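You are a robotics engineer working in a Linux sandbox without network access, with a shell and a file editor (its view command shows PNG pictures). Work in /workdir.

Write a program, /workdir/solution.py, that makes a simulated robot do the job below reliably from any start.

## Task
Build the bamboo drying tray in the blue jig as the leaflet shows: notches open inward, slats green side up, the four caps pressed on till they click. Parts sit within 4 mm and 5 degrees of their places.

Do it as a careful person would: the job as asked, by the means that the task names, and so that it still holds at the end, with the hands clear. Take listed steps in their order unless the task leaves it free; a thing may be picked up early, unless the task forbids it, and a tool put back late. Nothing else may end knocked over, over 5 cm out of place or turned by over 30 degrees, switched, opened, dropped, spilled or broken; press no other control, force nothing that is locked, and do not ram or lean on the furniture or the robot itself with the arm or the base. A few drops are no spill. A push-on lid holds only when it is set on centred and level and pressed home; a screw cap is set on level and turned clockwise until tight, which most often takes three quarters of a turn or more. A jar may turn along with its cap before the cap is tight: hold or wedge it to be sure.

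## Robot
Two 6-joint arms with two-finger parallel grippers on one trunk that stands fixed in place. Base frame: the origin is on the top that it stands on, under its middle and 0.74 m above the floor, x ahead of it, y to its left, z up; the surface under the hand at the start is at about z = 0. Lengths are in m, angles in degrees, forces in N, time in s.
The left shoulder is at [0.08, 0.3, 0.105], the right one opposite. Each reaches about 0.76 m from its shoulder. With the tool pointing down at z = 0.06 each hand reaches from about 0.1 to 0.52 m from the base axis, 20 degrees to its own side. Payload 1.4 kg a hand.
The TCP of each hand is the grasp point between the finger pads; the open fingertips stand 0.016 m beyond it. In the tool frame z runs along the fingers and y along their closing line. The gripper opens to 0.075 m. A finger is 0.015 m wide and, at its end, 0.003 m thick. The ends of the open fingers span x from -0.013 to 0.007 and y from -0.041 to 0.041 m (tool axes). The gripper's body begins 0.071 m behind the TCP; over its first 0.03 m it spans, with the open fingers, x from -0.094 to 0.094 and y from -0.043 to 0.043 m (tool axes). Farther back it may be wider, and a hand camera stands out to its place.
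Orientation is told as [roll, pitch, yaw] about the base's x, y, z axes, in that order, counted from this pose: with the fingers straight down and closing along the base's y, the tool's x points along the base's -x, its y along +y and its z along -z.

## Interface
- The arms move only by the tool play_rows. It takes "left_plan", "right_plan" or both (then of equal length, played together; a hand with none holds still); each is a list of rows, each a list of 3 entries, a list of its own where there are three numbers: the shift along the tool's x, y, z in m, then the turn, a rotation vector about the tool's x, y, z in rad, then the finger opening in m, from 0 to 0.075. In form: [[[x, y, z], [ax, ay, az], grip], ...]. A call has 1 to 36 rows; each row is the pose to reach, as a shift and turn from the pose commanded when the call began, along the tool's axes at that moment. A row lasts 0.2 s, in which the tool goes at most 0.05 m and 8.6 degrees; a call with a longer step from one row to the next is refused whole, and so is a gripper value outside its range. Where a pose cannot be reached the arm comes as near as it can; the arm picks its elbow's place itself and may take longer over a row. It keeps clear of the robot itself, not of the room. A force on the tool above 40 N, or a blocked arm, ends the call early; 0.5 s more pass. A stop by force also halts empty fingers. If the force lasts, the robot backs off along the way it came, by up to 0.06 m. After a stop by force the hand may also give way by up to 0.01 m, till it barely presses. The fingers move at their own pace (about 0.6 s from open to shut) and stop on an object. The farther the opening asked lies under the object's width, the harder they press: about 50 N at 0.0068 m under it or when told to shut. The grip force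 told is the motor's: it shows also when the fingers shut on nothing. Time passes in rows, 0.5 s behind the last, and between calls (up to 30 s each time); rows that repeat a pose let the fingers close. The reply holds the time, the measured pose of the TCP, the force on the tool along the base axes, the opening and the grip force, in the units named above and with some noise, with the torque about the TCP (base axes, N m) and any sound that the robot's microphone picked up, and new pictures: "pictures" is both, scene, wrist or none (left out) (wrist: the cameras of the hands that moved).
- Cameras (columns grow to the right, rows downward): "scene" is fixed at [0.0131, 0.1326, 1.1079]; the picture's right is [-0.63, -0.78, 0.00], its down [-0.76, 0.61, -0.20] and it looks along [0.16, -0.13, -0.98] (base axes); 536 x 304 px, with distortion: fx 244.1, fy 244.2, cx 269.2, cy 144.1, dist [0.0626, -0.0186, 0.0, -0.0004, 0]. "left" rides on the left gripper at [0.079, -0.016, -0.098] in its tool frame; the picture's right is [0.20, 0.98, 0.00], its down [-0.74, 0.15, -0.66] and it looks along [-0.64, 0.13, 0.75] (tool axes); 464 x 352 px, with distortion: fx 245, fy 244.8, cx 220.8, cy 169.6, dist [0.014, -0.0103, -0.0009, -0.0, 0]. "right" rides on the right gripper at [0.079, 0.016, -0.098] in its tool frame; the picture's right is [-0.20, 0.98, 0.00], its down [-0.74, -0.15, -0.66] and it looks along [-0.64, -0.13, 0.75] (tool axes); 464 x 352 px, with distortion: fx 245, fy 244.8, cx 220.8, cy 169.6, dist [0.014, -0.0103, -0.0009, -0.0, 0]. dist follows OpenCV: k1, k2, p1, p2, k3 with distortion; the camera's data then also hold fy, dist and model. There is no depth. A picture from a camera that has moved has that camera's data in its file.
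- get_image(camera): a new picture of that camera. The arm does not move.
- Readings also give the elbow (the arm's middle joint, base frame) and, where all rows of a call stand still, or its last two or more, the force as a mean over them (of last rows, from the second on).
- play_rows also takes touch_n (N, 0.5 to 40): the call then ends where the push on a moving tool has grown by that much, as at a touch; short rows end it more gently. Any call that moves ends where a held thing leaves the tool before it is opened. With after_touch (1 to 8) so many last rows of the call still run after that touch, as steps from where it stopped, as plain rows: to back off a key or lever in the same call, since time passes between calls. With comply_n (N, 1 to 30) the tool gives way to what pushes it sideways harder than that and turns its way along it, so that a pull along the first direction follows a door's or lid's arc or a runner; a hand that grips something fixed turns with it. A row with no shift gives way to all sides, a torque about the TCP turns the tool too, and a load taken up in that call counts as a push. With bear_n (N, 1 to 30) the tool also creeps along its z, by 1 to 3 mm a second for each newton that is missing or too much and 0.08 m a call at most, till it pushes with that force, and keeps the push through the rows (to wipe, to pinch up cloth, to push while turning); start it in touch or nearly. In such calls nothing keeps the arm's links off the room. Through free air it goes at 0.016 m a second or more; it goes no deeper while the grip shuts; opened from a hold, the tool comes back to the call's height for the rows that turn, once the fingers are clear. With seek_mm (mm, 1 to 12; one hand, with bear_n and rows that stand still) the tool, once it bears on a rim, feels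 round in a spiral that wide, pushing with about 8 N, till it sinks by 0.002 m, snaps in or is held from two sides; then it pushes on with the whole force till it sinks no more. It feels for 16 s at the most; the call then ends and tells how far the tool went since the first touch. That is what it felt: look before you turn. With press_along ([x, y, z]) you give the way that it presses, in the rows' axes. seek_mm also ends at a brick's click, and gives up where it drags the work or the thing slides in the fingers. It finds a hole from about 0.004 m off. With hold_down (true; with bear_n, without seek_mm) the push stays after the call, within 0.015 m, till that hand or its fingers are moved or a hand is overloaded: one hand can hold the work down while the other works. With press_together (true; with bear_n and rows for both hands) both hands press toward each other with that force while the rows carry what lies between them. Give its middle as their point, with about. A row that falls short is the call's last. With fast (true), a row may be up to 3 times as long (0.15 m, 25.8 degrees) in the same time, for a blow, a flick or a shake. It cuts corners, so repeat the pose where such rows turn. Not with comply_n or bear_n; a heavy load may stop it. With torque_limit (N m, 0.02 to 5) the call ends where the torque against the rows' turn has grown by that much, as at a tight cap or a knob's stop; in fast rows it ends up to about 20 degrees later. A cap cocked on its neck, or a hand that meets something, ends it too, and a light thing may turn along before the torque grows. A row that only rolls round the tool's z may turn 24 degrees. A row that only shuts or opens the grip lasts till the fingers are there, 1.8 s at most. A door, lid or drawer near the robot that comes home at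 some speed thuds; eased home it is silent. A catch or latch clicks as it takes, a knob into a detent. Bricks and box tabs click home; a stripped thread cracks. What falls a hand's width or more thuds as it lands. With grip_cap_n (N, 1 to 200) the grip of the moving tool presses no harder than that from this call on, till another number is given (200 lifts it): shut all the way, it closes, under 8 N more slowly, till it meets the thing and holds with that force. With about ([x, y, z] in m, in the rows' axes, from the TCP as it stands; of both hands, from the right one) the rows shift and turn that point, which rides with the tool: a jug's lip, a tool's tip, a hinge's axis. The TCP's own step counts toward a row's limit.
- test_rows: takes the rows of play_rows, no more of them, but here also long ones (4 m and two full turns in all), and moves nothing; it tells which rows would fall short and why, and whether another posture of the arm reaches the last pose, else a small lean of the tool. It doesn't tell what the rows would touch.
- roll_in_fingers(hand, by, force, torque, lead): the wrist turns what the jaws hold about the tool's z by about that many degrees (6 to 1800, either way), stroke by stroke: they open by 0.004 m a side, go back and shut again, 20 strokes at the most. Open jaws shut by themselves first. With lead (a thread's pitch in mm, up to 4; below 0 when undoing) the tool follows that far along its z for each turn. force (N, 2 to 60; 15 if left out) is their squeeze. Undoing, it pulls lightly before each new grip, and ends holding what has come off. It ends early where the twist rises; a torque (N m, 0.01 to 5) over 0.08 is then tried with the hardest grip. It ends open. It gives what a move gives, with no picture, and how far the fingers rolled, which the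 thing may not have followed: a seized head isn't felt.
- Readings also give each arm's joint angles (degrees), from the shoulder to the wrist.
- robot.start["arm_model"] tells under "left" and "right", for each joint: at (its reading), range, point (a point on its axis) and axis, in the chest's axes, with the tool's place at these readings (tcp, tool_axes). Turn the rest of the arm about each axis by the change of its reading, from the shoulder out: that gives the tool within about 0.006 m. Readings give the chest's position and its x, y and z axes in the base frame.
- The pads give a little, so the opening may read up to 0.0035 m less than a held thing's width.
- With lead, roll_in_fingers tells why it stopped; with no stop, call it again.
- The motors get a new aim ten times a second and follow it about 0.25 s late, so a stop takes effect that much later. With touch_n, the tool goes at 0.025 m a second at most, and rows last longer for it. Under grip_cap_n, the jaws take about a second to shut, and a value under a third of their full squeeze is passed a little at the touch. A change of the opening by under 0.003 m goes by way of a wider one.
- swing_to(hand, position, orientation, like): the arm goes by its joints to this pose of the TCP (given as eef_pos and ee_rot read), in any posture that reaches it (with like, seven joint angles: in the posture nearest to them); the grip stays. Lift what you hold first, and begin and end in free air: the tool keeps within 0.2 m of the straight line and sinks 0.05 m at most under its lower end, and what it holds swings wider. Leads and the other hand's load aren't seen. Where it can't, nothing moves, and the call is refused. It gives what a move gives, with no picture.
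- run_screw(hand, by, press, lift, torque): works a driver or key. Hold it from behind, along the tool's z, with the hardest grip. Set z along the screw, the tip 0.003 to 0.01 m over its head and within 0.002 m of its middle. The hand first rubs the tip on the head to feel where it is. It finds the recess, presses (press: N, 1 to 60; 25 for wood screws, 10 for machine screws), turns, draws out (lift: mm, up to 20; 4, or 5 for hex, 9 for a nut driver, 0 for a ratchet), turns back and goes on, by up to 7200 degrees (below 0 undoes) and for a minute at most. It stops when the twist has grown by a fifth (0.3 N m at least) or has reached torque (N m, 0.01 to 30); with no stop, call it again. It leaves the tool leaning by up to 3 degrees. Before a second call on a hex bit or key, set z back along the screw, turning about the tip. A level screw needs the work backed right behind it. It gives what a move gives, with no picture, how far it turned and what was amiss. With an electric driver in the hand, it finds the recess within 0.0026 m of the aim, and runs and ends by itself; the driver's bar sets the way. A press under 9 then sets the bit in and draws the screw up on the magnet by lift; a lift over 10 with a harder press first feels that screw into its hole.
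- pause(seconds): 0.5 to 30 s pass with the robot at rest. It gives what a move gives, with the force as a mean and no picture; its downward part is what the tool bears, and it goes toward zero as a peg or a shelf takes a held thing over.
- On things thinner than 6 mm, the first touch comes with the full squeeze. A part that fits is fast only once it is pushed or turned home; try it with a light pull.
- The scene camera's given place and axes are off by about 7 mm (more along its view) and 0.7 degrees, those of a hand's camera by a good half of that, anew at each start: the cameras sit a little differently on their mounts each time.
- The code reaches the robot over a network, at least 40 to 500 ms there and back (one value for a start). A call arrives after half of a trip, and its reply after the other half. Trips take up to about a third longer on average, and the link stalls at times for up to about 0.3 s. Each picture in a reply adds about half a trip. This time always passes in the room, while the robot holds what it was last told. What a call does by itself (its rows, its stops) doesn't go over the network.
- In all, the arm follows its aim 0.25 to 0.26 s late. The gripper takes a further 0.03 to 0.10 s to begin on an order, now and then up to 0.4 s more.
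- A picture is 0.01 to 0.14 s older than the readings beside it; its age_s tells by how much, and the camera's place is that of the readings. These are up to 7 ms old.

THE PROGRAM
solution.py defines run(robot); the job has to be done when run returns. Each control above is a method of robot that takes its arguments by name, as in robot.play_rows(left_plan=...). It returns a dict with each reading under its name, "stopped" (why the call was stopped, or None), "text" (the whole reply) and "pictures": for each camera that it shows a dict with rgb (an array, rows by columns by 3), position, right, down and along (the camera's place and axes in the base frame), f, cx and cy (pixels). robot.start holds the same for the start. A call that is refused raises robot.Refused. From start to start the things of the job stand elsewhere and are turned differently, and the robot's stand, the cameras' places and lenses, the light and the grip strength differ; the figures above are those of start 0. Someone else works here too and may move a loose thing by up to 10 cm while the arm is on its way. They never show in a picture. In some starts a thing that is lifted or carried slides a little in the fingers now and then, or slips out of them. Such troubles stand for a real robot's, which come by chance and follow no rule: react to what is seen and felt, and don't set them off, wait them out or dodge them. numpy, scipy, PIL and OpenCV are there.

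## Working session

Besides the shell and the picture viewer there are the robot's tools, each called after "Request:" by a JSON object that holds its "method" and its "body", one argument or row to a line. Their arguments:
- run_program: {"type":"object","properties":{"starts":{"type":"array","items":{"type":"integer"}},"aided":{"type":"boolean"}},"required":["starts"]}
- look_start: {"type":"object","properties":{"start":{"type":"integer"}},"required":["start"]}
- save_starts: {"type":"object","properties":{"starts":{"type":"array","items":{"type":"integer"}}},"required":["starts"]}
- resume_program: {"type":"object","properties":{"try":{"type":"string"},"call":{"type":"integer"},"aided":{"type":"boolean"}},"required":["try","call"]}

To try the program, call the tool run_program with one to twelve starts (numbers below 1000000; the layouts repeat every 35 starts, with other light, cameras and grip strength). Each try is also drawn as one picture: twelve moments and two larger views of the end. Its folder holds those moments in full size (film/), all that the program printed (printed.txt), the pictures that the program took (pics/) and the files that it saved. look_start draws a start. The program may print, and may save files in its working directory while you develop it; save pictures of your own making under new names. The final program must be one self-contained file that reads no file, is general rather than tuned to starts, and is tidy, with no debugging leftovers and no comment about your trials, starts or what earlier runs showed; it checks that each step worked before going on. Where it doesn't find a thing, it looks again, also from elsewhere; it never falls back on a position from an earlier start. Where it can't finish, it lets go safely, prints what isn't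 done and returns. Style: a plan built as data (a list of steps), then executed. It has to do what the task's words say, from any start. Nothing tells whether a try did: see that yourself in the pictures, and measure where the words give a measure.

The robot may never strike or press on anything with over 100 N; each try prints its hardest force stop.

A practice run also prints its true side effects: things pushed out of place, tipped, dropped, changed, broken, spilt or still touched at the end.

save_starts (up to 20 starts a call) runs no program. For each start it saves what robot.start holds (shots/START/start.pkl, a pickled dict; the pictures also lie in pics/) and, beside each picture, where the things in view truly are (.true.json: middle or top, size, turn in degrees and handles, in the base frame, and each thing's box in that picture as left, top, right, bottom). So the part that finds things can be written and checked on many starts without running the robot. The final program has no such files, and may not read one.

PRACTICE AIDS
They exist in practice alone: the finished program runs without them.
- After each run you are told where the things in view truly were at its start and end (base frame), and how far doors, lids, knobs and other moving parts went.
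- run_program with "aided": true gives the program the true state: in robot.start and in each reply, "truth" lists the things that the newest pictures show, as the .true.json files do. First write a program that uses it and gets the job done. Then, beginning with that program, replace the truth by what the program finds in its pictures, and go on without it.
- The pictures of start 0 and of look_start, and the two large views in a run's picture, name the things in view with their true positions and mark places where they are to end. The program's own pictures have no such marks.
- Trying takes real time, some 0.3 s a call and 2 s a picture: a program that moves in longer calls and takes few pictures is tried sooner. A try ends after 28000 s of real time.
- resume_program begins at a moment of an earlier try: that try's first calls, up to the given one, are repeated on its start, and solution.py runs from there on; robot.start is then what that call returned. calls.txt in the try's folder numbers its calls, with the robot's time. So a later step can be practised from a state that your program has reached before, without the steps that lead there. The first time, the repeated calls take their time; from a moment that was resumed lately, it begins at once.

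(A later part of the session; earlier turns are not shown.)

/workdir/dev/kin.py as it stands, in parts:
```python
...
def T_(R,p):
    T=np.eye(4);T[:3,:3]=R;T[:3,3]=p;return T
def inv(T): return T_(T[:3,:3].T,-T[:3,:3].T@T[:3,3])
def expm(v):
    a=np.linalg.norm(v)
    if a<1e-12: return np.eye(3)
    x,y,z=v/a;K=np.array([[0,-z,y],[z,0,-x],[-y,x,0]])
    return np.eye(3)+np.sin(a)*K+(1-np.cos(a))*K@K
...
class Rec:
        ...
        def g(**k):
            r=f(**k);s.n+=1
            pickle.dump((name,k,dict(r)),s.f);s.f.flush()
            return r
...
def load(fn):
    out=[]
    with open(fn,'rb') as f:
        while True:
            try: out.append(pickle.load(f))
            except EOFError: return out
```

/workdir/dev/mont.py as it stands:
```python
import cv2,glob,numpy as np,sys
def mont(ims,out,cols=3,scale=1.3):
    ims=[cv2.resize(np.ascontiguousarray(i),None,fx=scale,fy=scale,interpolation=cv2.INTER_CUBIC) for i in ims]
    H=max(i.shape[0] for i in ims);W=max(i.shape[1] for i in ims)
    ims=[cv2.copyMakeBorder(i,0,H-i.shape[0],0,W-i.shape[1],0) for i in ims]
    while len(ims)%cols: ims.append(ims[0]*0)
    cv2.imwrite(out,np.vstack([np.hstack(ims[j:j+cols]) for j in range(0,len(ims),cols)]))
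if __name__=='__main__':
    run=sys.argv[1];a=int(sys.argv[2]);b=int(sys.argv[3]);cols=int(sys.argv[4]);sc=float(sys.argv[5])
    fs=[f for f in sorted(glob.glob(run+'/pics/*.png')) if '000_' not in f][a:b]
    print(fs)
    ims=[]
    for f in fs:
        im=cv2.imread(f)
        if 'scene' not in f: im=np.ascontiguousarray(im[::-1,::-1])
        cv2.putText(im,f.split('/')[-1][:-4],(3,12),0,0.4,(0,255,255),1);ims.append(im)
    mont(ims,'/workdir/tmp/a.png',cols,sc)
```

View /workdir/tmp/b.png

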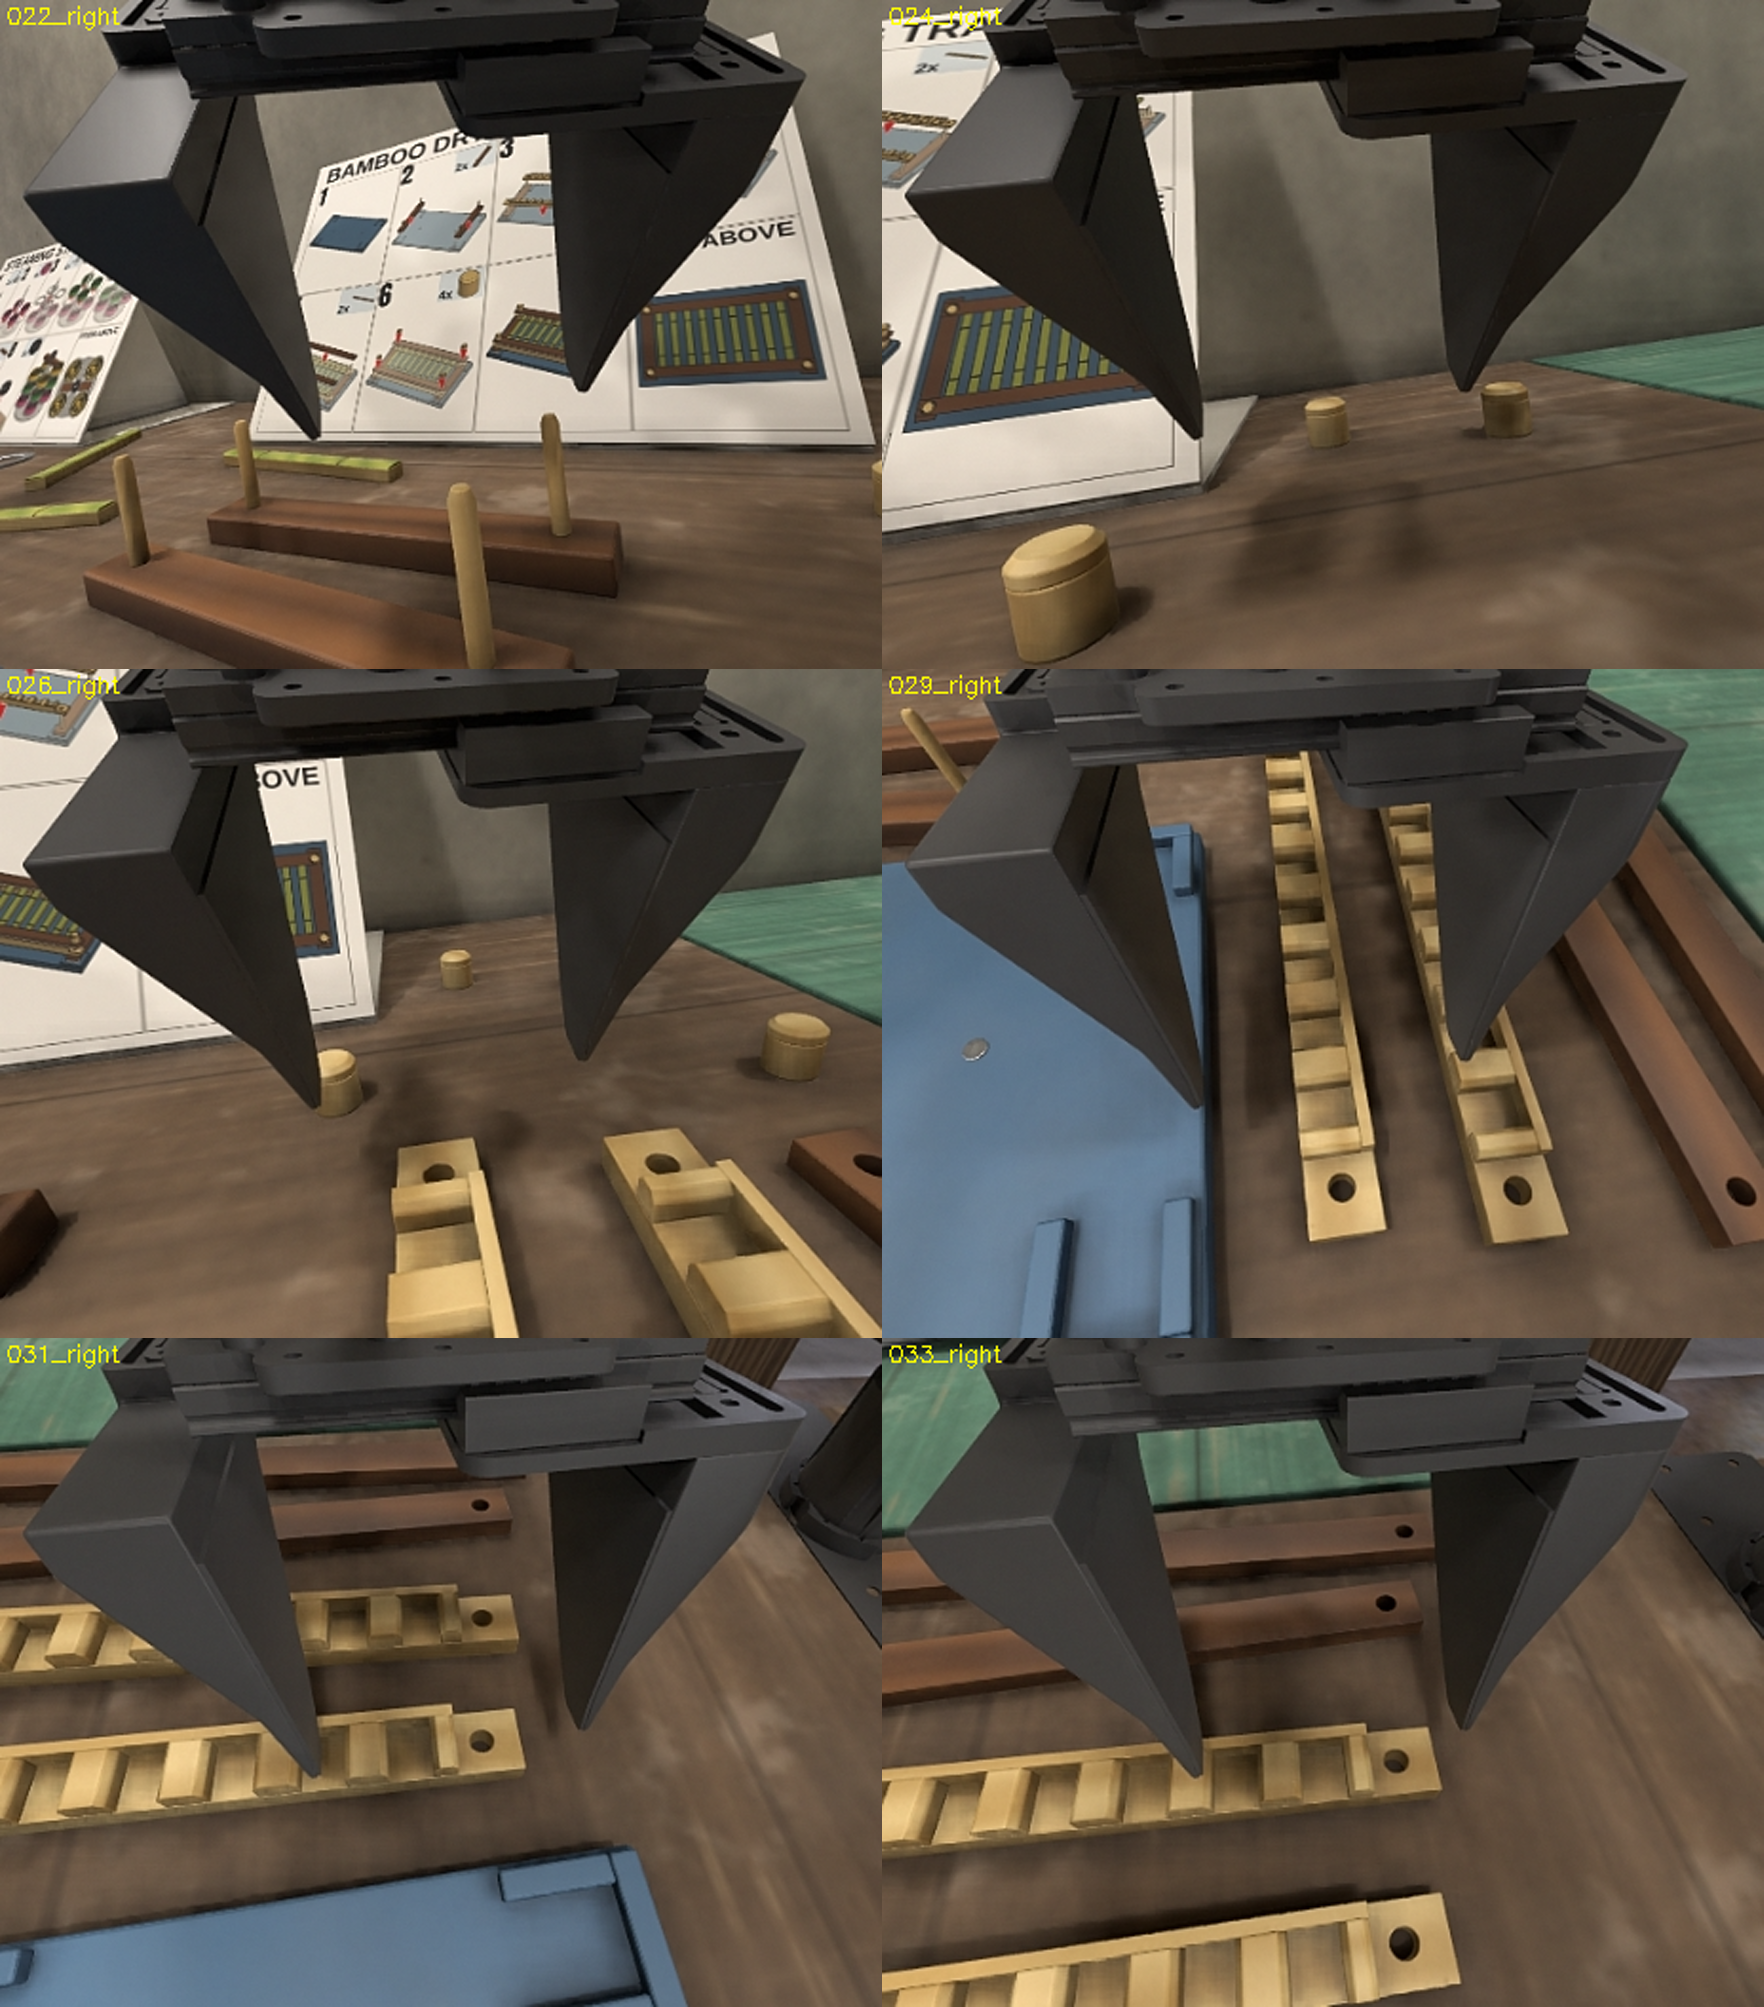

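View /workdir/tmp/a.png

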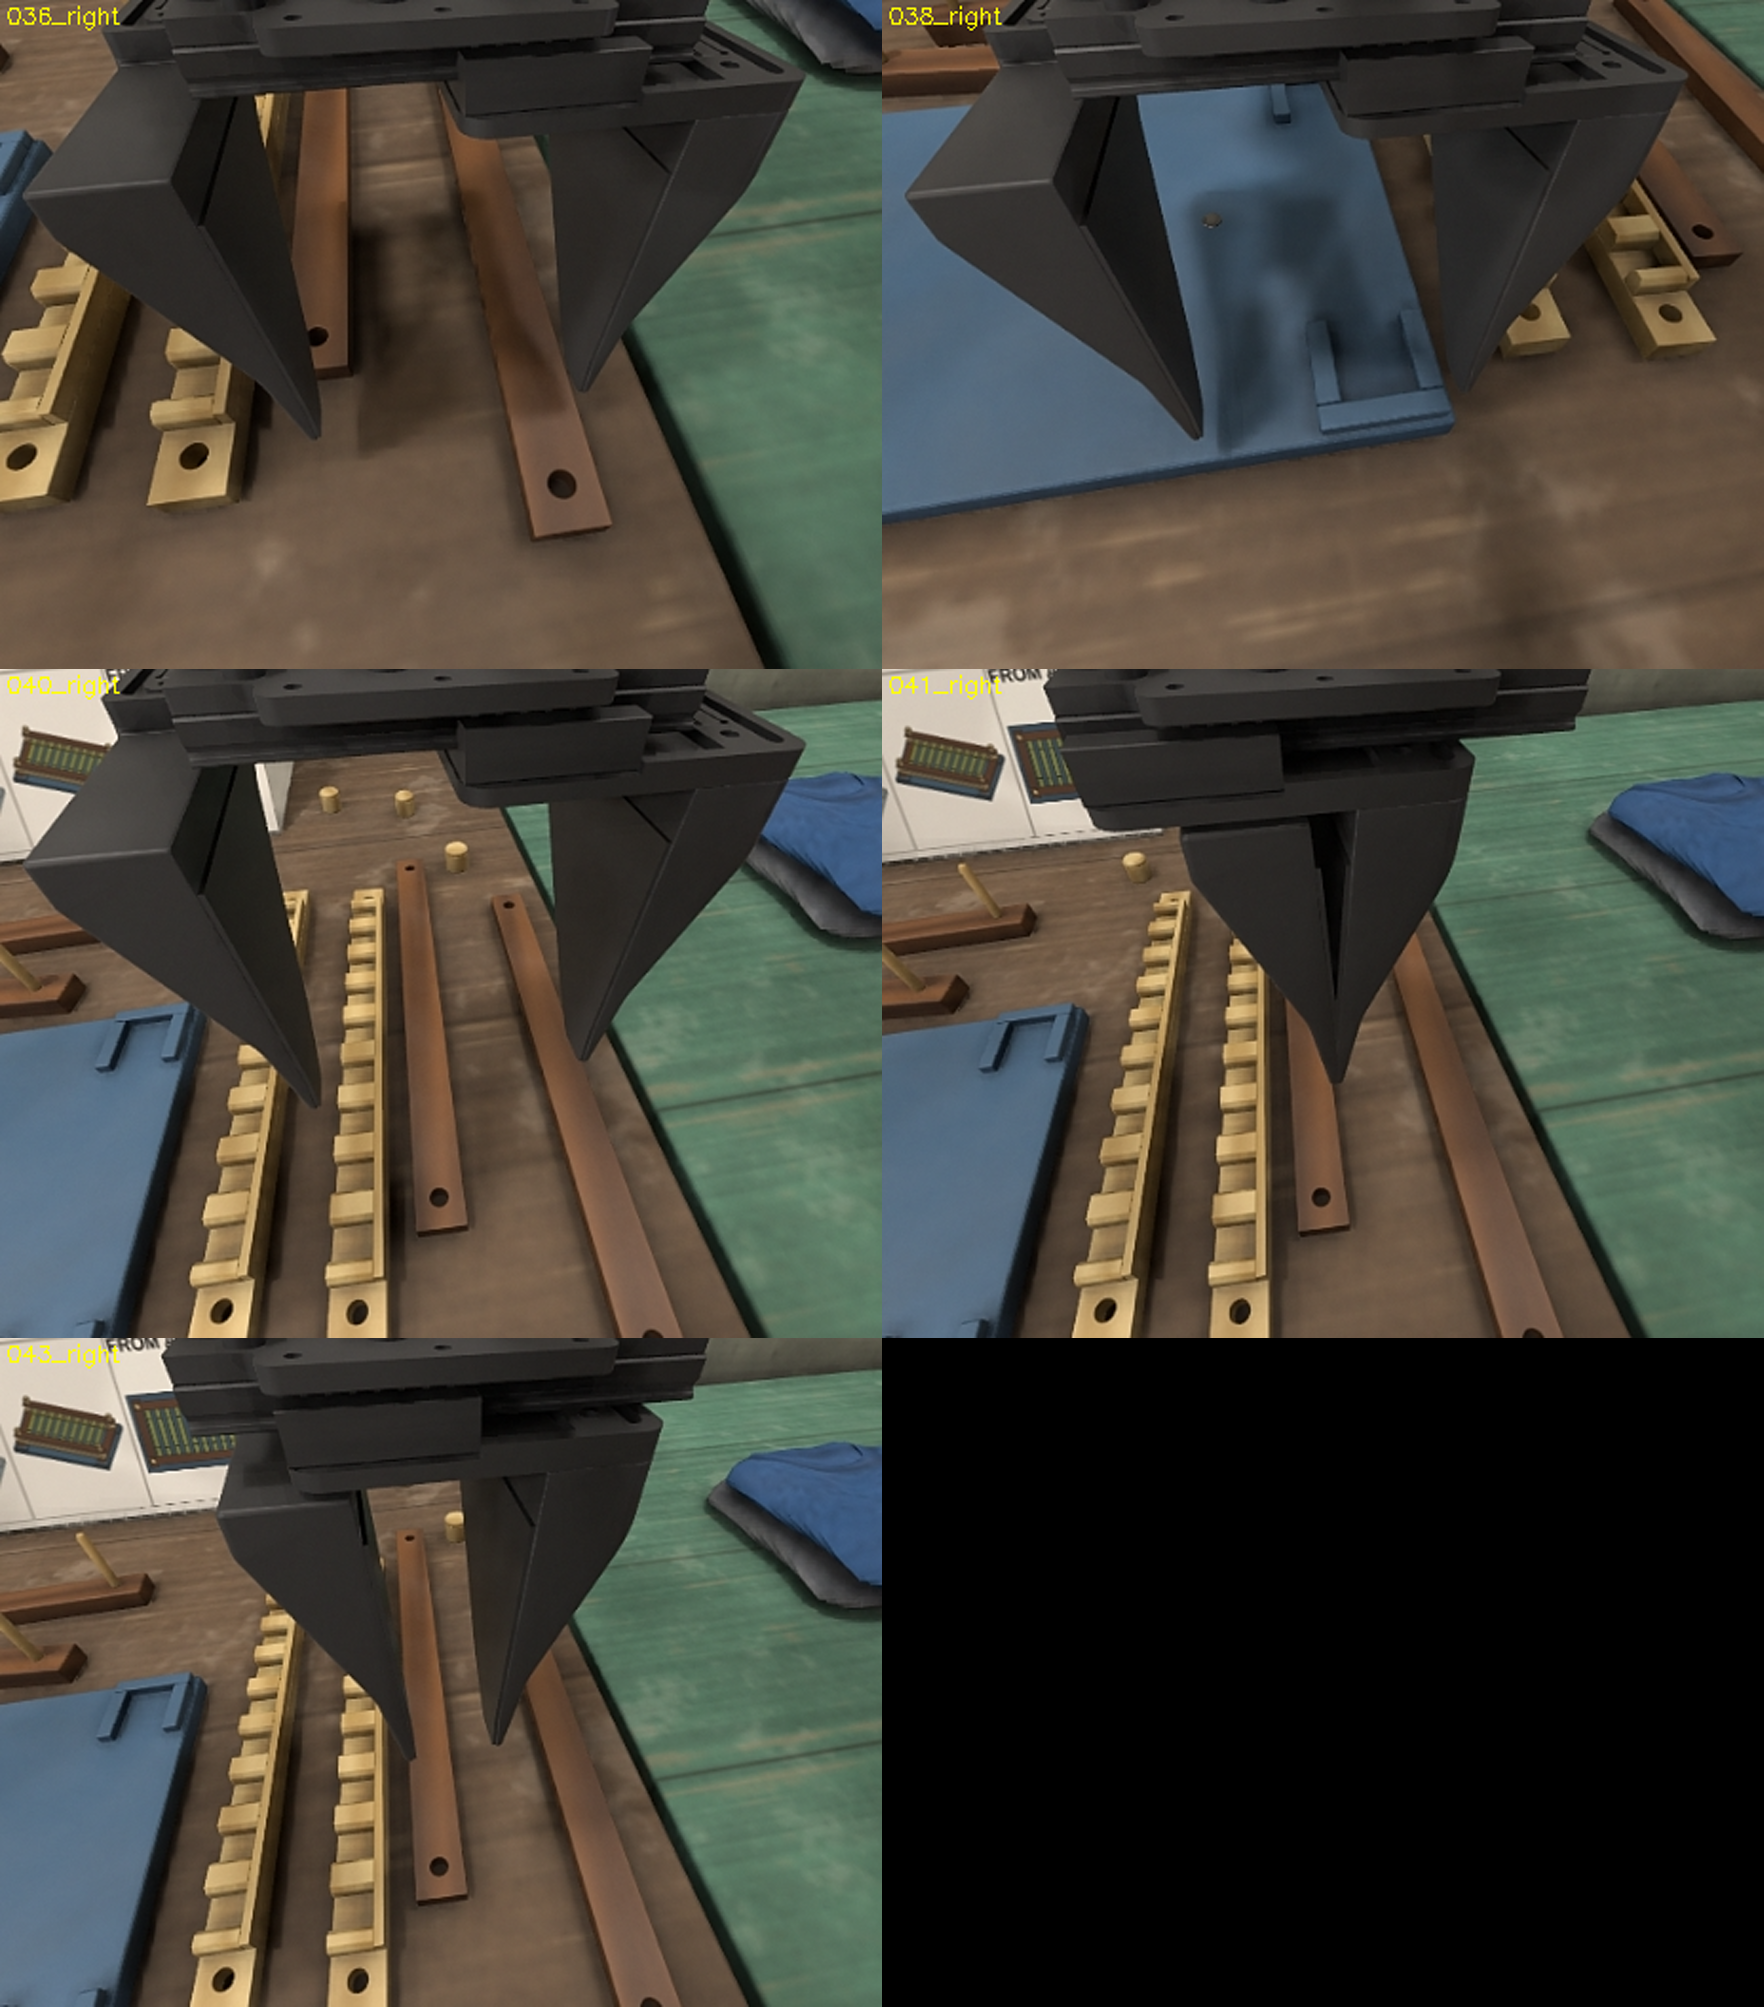

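```bash
cd /workdir/dev; cat > ov0.py <<'E'
from kin import *
import cv2,sys
from mont import mont
L=load('../runs/005_start1/log.pkl')
def proj(p,X):
    R=np.array([p['right'],p['down'],p['along']]);c=(X-p['position'])@R.T
    x=c[:,:2]/c[:,2:];r2=(x**2).sum(1,keepdims=True);d=p['dist']
    x=x*(1+d[0]*r2+d[1]*r2**2)
    return x*[p['f'],p['fy']]+[p['cx'],p['cy']],c[:,2]
ims=[]
for n,k,r in L:
    if n=='get_image':
        p=list(r['pictures'].values())[0];im=np.ascontiguousarray(p['rgb'][:,:,::-1])
        for t in r['truth']:
            a=np.radians(t['yaw']);R=expm(np.array([0,0,a]));s=np.array(t['size'])/2
            for z in (-1,1):
                C=np.array([[1,1,z],[1,-1,z],[-1,-1,z],[-1,1,z],[1,1,z]])*s@R.T+t['centre']
                C=np.vstack([np.linspace(C[i],C[i+1],30) for i in range(4)])
                u,d=proj(p,C);ok=(d>0.03)&(np.abs(u-200).max(1)<400)
                for a,b,o in zip(u[:-1],u[1:],ok[:-1]&ok[1:]):
                    if o: cv2.line(im,tuple(a.astype(int)),tuple(b.astype(int)),(255,0,255))
        ims.append(im[::-1,::-1])
print(len(ims)); print(r.keys())
mont(ims[8:17],'../tmp/a.png',3,1.3)
E
python3 ov0.py
```

```text
17
dict_keys(['stopped', 'text', 'time_s', 'left_eef_pos', 'left_ee_rot', 'left_wrist_force', 'left_moment', 'left_gripper_width', 'left_grasp_force', 'left_joint angles', 'left_elbow', 'right_eef_pos', 'right_ee_rot', 'right_wrist_force', 'right_moment', 'right_gripper_width', 'right_grasp_force', 'right_joint angles', 'right_elbow', "right joints allow a turn about the tool's z of", 'chest position', 'chest axes', 'truth', 'pictures'])
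```

View /workdir/tmp/a.png

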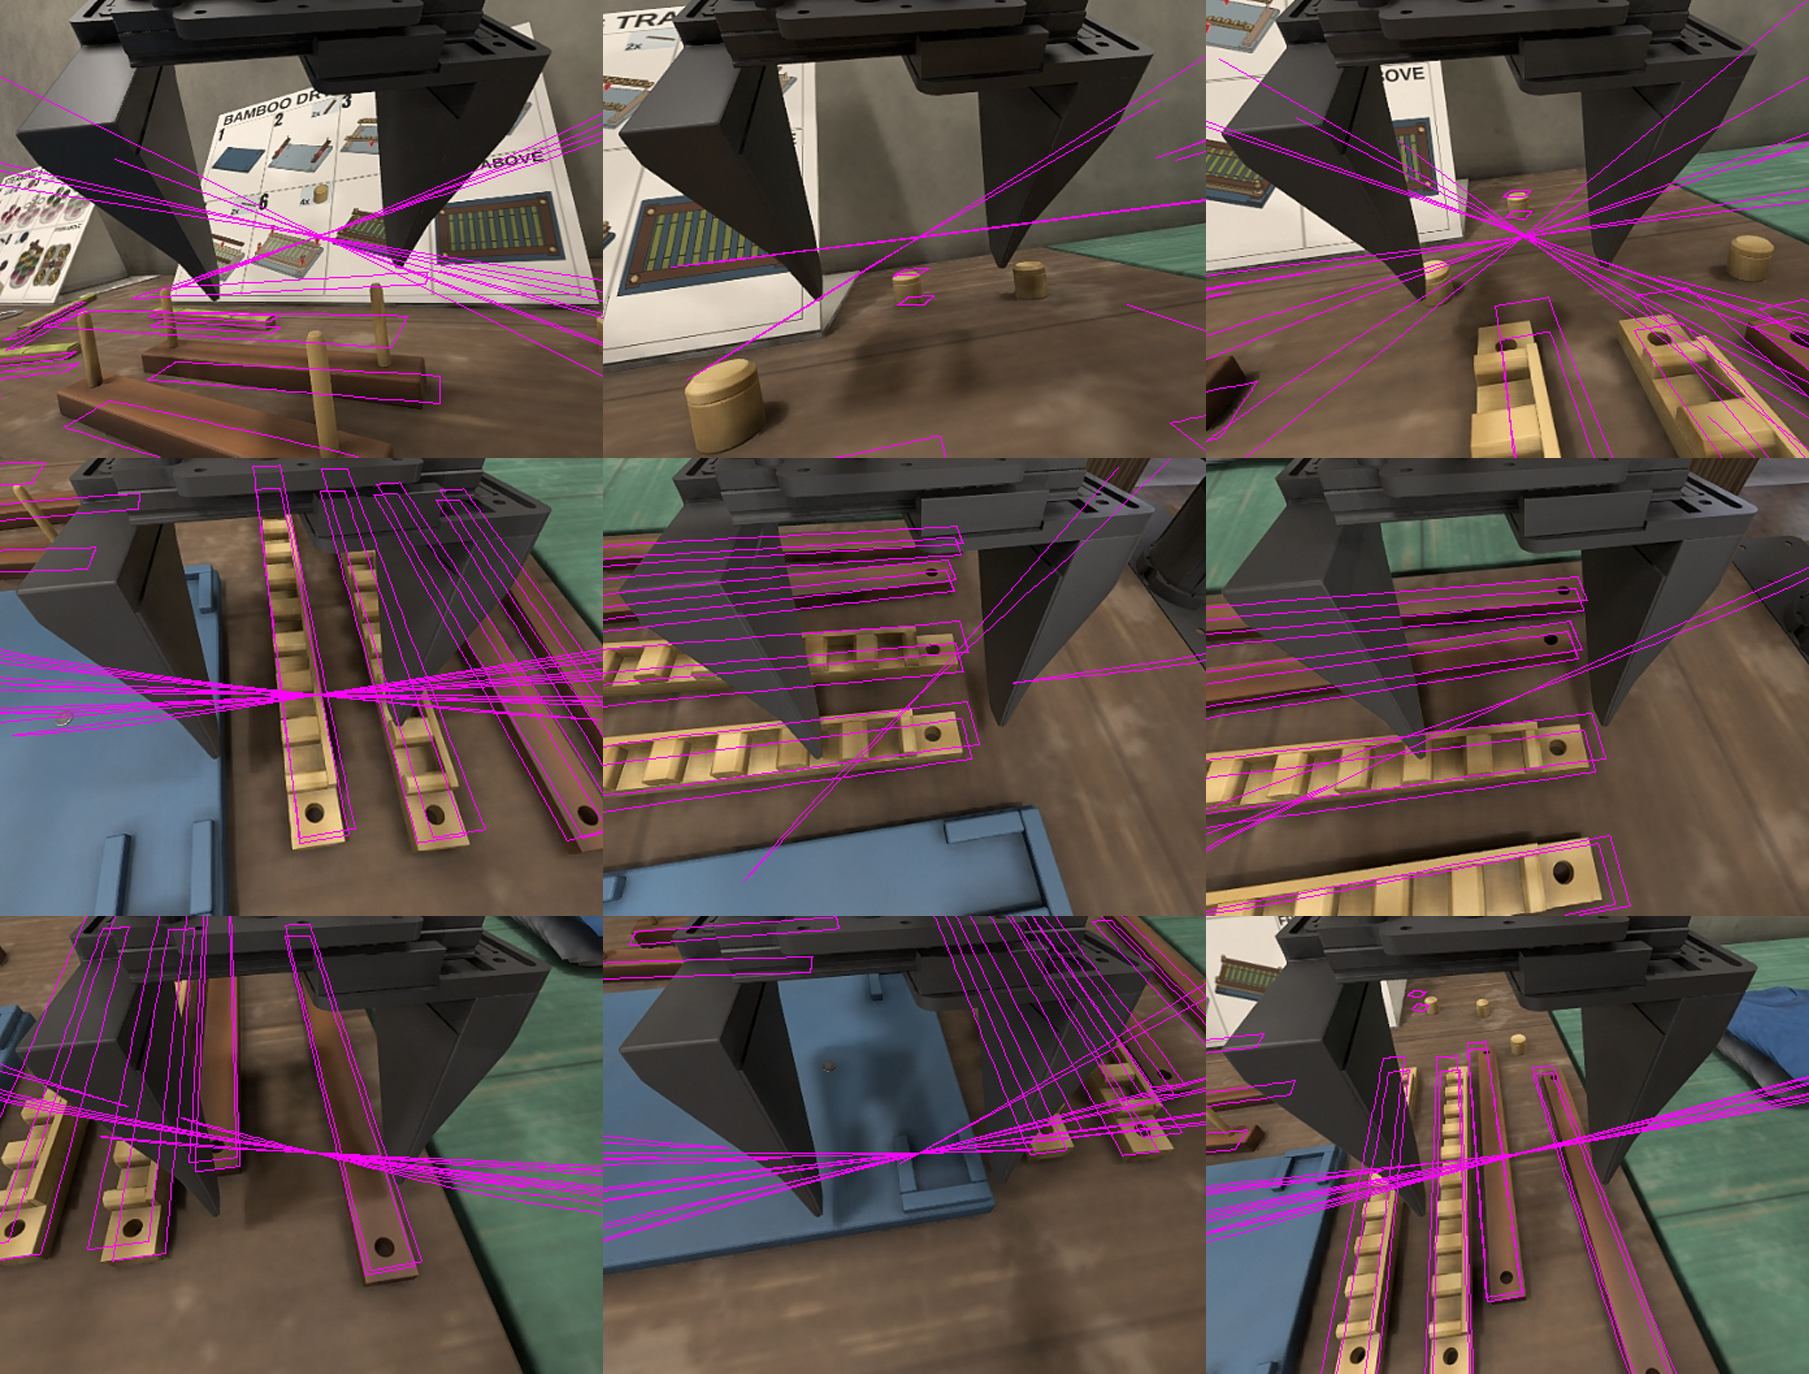

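```bash
cd /workdir/dev; python3 - <<'E'
import cv2,numpy as np
from mont import mont
ims=[cv2.imread(f'../shots/{i}/pics/000_{h}.png')[::-1,::-1] for i in range(2,12) for h in ('left','right')]
mont(ims,'../tmp/a.png',4,0.95)
E
```

```text
(no output)
```

View /workdir/tmp/a.png

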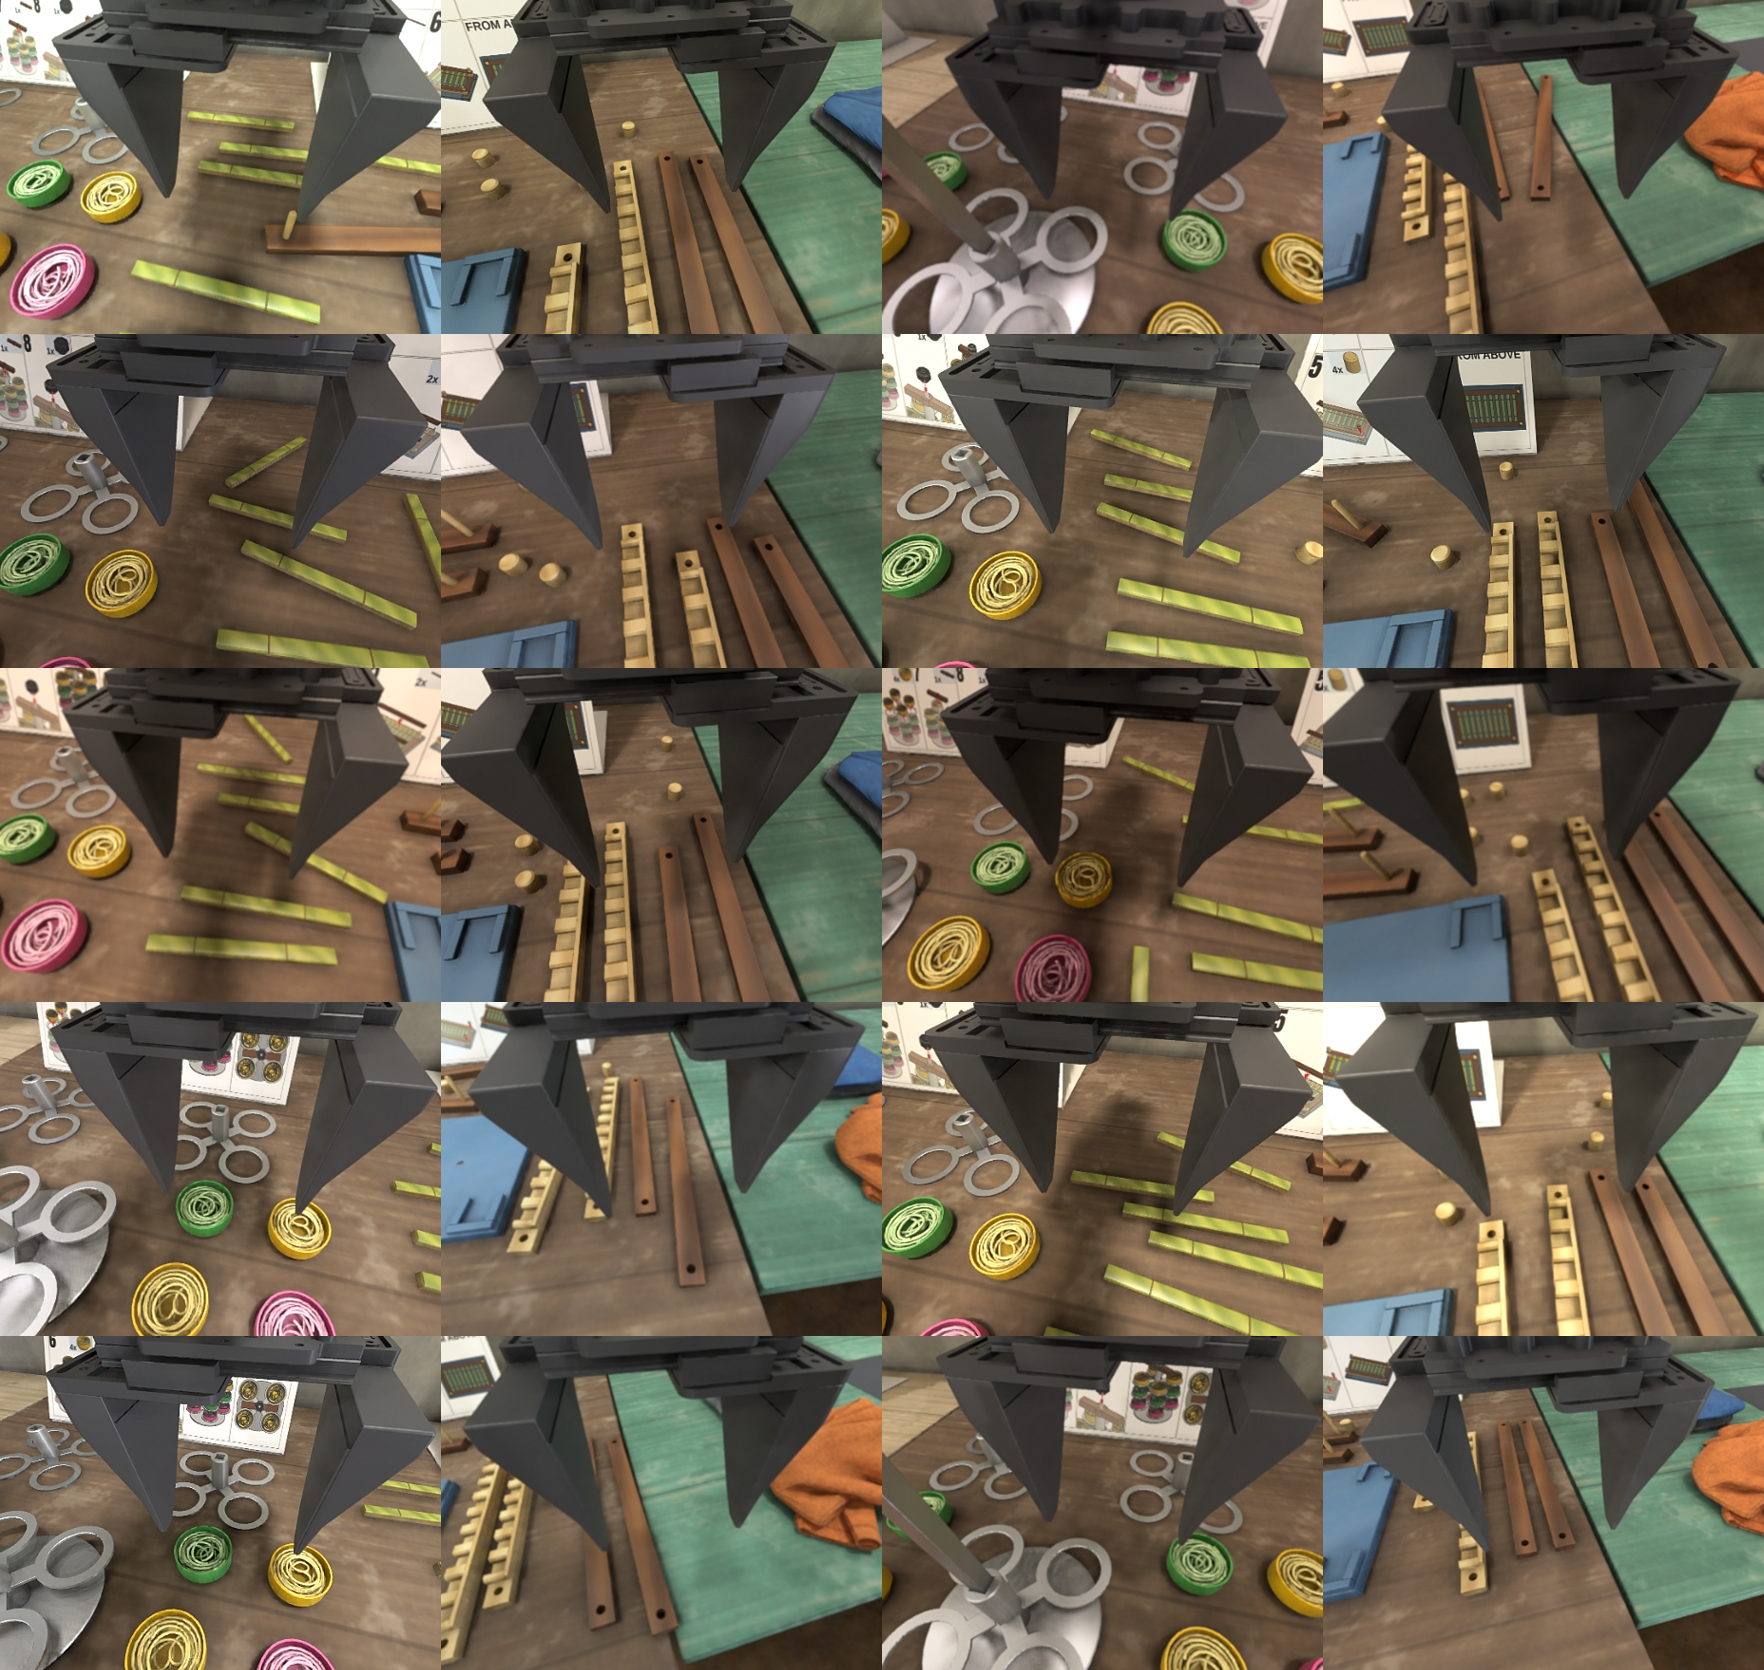

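```bash
cd /workdir
cd dev; cat > vis.py <<'E'
import cv2
import numpy as np
from scipy.spatial import ConvexHull
from kin import T_,inv,expm,logm
TABLE,BLUE,BROWN,WOOD,GREEN,PITH,HOLE,HAND=range(8)
PAINT=np.array([[122,94,72],[82,118,158],[140,88,58],[215,175,105],[168,172,66],[165,145,70],[45,32,22],[58,58,62]],float)
class Solid:
    def __init__(s,points,paint):
        P=np.asarray(points,float);h=ConvexHull(P);s.paint=paint;s.corners=P[h.vertices]
        _,first,face=np.unique(np.round(h.equations,6),axis=0,return_index=True,return_inverse=True)
        s.planes=h.equations[first];s.edges=[];face=face.ravel()
        for i,(tri,nb) in enumerate(zip(h.simplices,h.neighbors)):
            for k,j in enumerate(nb):
                if j>i and face[i]!=face[j]:
                    a,b=np.delete(tri,k);s.edges.append((P[a],P[b],s.planes[face[i],:3],s.planes[face[j],:3]))
def box(x,y,z,paint,cx=0,cy=0):
    c=max(cx,cy)
    lv=[(z[0],0,0),(z[1]-c,0,0),(z[1],cx,cy)]
    return Solid([(u,v,h) for h,a,b in lv for u in(x[0]+a,x[1]-a) for v in(y[0]+b,y[1]-b)],paint)
def lathe(x,y,prof,paint,n=20):
    a=np.arange(n)*2*np.pi/n
    return Solid([(x+r*np.cos(t),y+r*np.sin(t),z) for r,z in prof for t in a],paint)
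class Shape:
    def __init__(s,solids,step=0.002):
        s.solids=solids;rows=[]
        for so in solids:
            for a,b,n1,n2 in so.edges:
                L=np.linalg.norm(b-a)
                if L<4e-4: continue
                n=max(1,int(L/step))
                for t in (np.arange(n)+0.5)/n: rows.append(np.r_[a+t*(b-a),(b-a)/n,n1,n2])
        s.rows=np.array(rows)
class Cam:
    def __init__(s,p):
        s.rgb=p['rgb'];s.f=np.array([p['f'],p.get('fy',p['f'])]);s.c=np.array([p['cx'],p['cy']]);s.d=np.array(p['dist'],float)
        U,_,V=np.linalg.svd(np.array([p['right'],p['down'],p['along']],float).T)
        s.read=T_(U@V,p['position']);s.T=s.read.copy();s.size=np.array(s.rgb.shape[1::-1])
        s.img=cv2.GaussianBlur(s.rgb.astype(np.float32),(0,0),0.5)
    def distort(s,x):
        r2=np.minimum((x*x).sum(-1,keepdims=True),2.5);k1,k2,p1,p2,k3=s.d;a,b=x[...,:1],x[...,1:]
        return x*(1+r2*(k1+r2*(k2+r2*k3)))+np.concatenate([2*p1*a*b+p2*(r2+2*a*a),p1*(r2+2*b*b)+2*p2*a*b],-1)
    def pix(s,C):
        return s.distort(C[...,:2]/np.maximum(C[...,2:],1e-3))*s.f+s.c
    def local(s,X): return (X-s.T[:3,3])@s.T[:3,:3]
    def project(s,X): return s.pix(s.local(X))
    def rays(s,u):
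        y=(u-s.c)/s.f;x=y
        for _ in range(5): x=x+y-s.distort(x)
        return np.concatenate([x,np.ones_like(x[...,:1])],-1)
    def sample(s,u,img=None):
        u=u.astype(np.float32)
        return cv2.remap(s.img if img is None else img,u[...,0],u[...,1],cv2.INTER_LINEAR,borderMode=cv2.BORDER_REPLICATE)
def cast(cam,bodies,D):
    """D: rays in camera frame with z=1. returns inverse depth, paint, world normal, body index"""
    R=cam.T[:3,:3];w=np.maximum(-(D@R[2])/cam.T[2,3],0);paint=np.full(len(D),TABLE);nor=np.tile([0,0,1.],(len(D),1));who=np.full(len(D),-1)
    Ci=inv(cam.T);dx,dy=D[:,0].copy(),D[:,1].copy()
    for k,(shape,T) in enumerate(bodies):
        M=Ci@T
        for so in shape.solids:
            C=so.corners@M[:3,:3].T+M[:3,3]
            if C[:,2].max()<0.01: continue
            if C[:,2].min()>0.01:
                x=C[:,:2]/C[:,2:];lo,hi=x.min(0),x.max(0)
                i=np.flatnonzero((dx>lo[0])&(dx<hi[0])&(dy>lo[1])&(dy<hi[1]))
                if not len(i): continue
            else: i=np.arange(len(D))
            n=so.planes[:,:3]@M[:3,:3].T;d=n@M[:3,3]-so.planes[:,3];front=d<0
            if not front.any(): continue
            W=D[i]@(n/d[:,None]).T;Wf=W[:,front];win=Wf.min(1)
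            hit=(win>W[:,~front].max(1))&(win>w[i]-1e-9);i=i[hit]
            w[i]=win[hit];paint[i]=so.paint;who[i]=k;nor[i]=(n[front]@R.T)[Wf[hit].argmin(1)]
    return w,paint,nor,who
def visible_edges(cam,bodies,use,spacing=2.5):
    Ci=inv(cam.T);out=[]
    for k in use:
        shape,T=bodies[k];M=Ci@T;r=shape.rows;Rm=M[:3,:3].T
        C=r[:,:3]@Rm+M[:3,3];o=-Rm@M[:3,3]-r[:,:3];o/=np.linalg.norm(o,axis=1)[:,None]
        f1=(r[:,6:9]*o).sum(1);f2=(r[:,9:]*o).sum(1);sharp=(r[:,6:9]*r[:,9:]).sum(1)<0.8
        u=cam.pix(C)
        ok=((f1*f2<0)|((f1>0)&(f2>0)&sharp))&(C[:,2]>0.03)&(u>3).all(1)&(u<cam.size-4).all(1)
        i=np.flatnonzero(ok);t=cam.pix(C[i]+r[i,3:6]@Rm)-u[i];L=np.linalg.norm(t,axis=1)+1e-9
        keep=np.diff(np.floor(np.cumsum(np.minimum(L/spacing,1))),prepend=0)>0
        i,t,L=i[keep],t[keep],L[keep]
        out.append(np.c_[np.full(len(i),k),i,r[i,:3],C[i],u[i],-t[:,1]/L,t[:,0]/L])
    E=np.vstack(out);C,u,n=E[:,5:8],E[:,8:10],E[:,10:12];N=len(E)
    x=C/C[:,2:];n3=np.c_[n/cam.f,np.zeros(N)]
    w,paint,nor,who=[a.reshape(4,N,*a.shape[1:]) for a in cast(cam,bodies,np.vstack([x+s*n3 for s in(-0.25,0.25,-1.6,1.6)]))]
    own=np.abs(1/np.maximum(w[:2].max(0),1e-6)-C[:,2])<0.0004+0.012*C[:,2]
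    own&=(who[0]==E[:,0])|(who[1]==E[:,0])
    return dict(body=E[:,0].astype(int),row=E[:,1].astype(int),P=E[:,2:5],u=u,n=n,paint=paint,nor=nor,w=w,who=who,own=own,z=C[:,2])
E
cat > shapes.py <<'E'
from vis import *
G=dict(rb=0.009,rh=0.018,wall=0.003,pitch=0.027,notch=0.0155,tend=0.1215,ch=0.002,hole=0.133,hr=0.004,
 jx=0.104,jy=0.158,jz=0.008,px=0.092,pw=0.0135,ww=0.006,wh=0.006,wl=0.032,wc=0.001,bh=0.015,pin=0.075,pr=0.0033,pt=0.002,ptz=0.047,py=0.133)
def build(g):
    S={}
    hs=lambda z:[lathe(s*g['hole'],0,[(g['hr'],z-0.001),(g['hr'],z+2e-5)],HOLE) for s in(-1,1)]
    so=[box((-.145,.145),(-.011,.011),(0,g['rb']),WOOD),box((-g['tend'],g['tend']),(-.011,-.011+g['wall']),(g['rb'],g['rh']),WOOD)]
    for k in range(10):
        a,b=(k-5)*g['pitch']+g['notch']/2,(k-4)*g['pitch']-g['notch']/2
        so.append(box((max(a,-g['tend']),min(b,g['tend'])),(-.011+g['wall'],.011),(g['rb'],g['rh']-0.0),WOOD,cx=g['ch']))
    S['rail']=Shape(so+hs(g['rb']))
    S['strip']=Shape([box((-.145,.145),(-.011,.011),(0,.009),BROWN)]+hs(.009))
    S['slat']=Shape([box((-.078,.078),(-.0065,.0065),(0,.009),PITH),box((-.078,.078),(-.0065,.0065),(.009,.01),GREEN)])
    S['batten']=Shape([box((-.09,.09),(-.012,.012),(0,g['bh']),BROWN)]+[lathe(s*g['pin'],0,[(g['pr'],g['bh']),(g['pr'],g['ptz']),(g['pt'],.055)],WOOD) for s in(-1,1)])
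    S['cap']=Shape([lathe(0,0,[(.009,0),(.009,.017),(.007,.019)],WOOD)])
    so=[box((-g['jx'],g['jx']),(-g['jy'],g['jy']),(0,g['jz']),BLUE)];z=(g['jz'],g['jz']+g['wh'])
    for sx in(-1,1):
        for sy in(-1,1):
            y=sy*g['py'];o=g['pw']+g['ww']
            so.append(box(sorted((sx*g['px'],sx*(g['px']+g['ww']))),(y-o,y+o),z,BLUE))
            for t in(-1,1): so.append(box(sorted((sx*g['px'],sx*(g['px']-g['wl']))),sorted((y+t*g['pw'],y+t*o)),z,BLUE))
    S['jig']=Shape(so)
    return S
def flat(x,y,yaw,z=0): return T_(expm(np.array([0,0,yaw])),[x,y,z])
KIND={'pinned foot batten':'batten','notched rail':'rail','brown cover strip':'strip','green bamboo slat':'slat','bamboo pin cap':'cap'}
def truth_bodies(tr):
    out=[]
    for t in tr:
        k=KIND[t['name']];a=np.radians(t['yaw']+(90 if k in('slat','batten') else 0))
        out.append((k,flat(*t['centre'][:2],a,t['foot_top_z'][0])))
    return out
E
cat > rect.py <<'E'
from kin import *
from shapes import *
from mont import mont
from scipy.optimize import least_squares
L=load('../runs/005_start1/log.pkl')
pics=[(list(r['pictures'].values())[0],r['truth']) for n,k,r in L if n=='get_image']
def ortho(cam,x,y,z,res=0.0002):
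    X,Y=np.meshgrid(np.arange(x[1],x[0],-res),np.arange(y[1],y[0],-res),indexing='ij')
    return cam.sample(cam.project(np.dstack([X,Y,np.full_like(X,z)])),cam.rgb)[:,:,::-1].copy()
ims=[]
for i,x,y,z in ((12,(0.2,0.4),(-0.24,-0.08),0.009),(15,(0.2,0.4),(-0.2,-0.04),0.012)):
    im=ortho(Cam(pics[i][0]),x,y,z)
    for k in range(0,1000,50): cv2.line(im,(0,k),(8,k),(0,255,255));cv2.line(im,(k,0),(k,8),(0,255,255))
    ims.append(im)
mont(ims,'../tmp/a.png',2,1)
E
python3 rect.py
```

```text
(no output)
```

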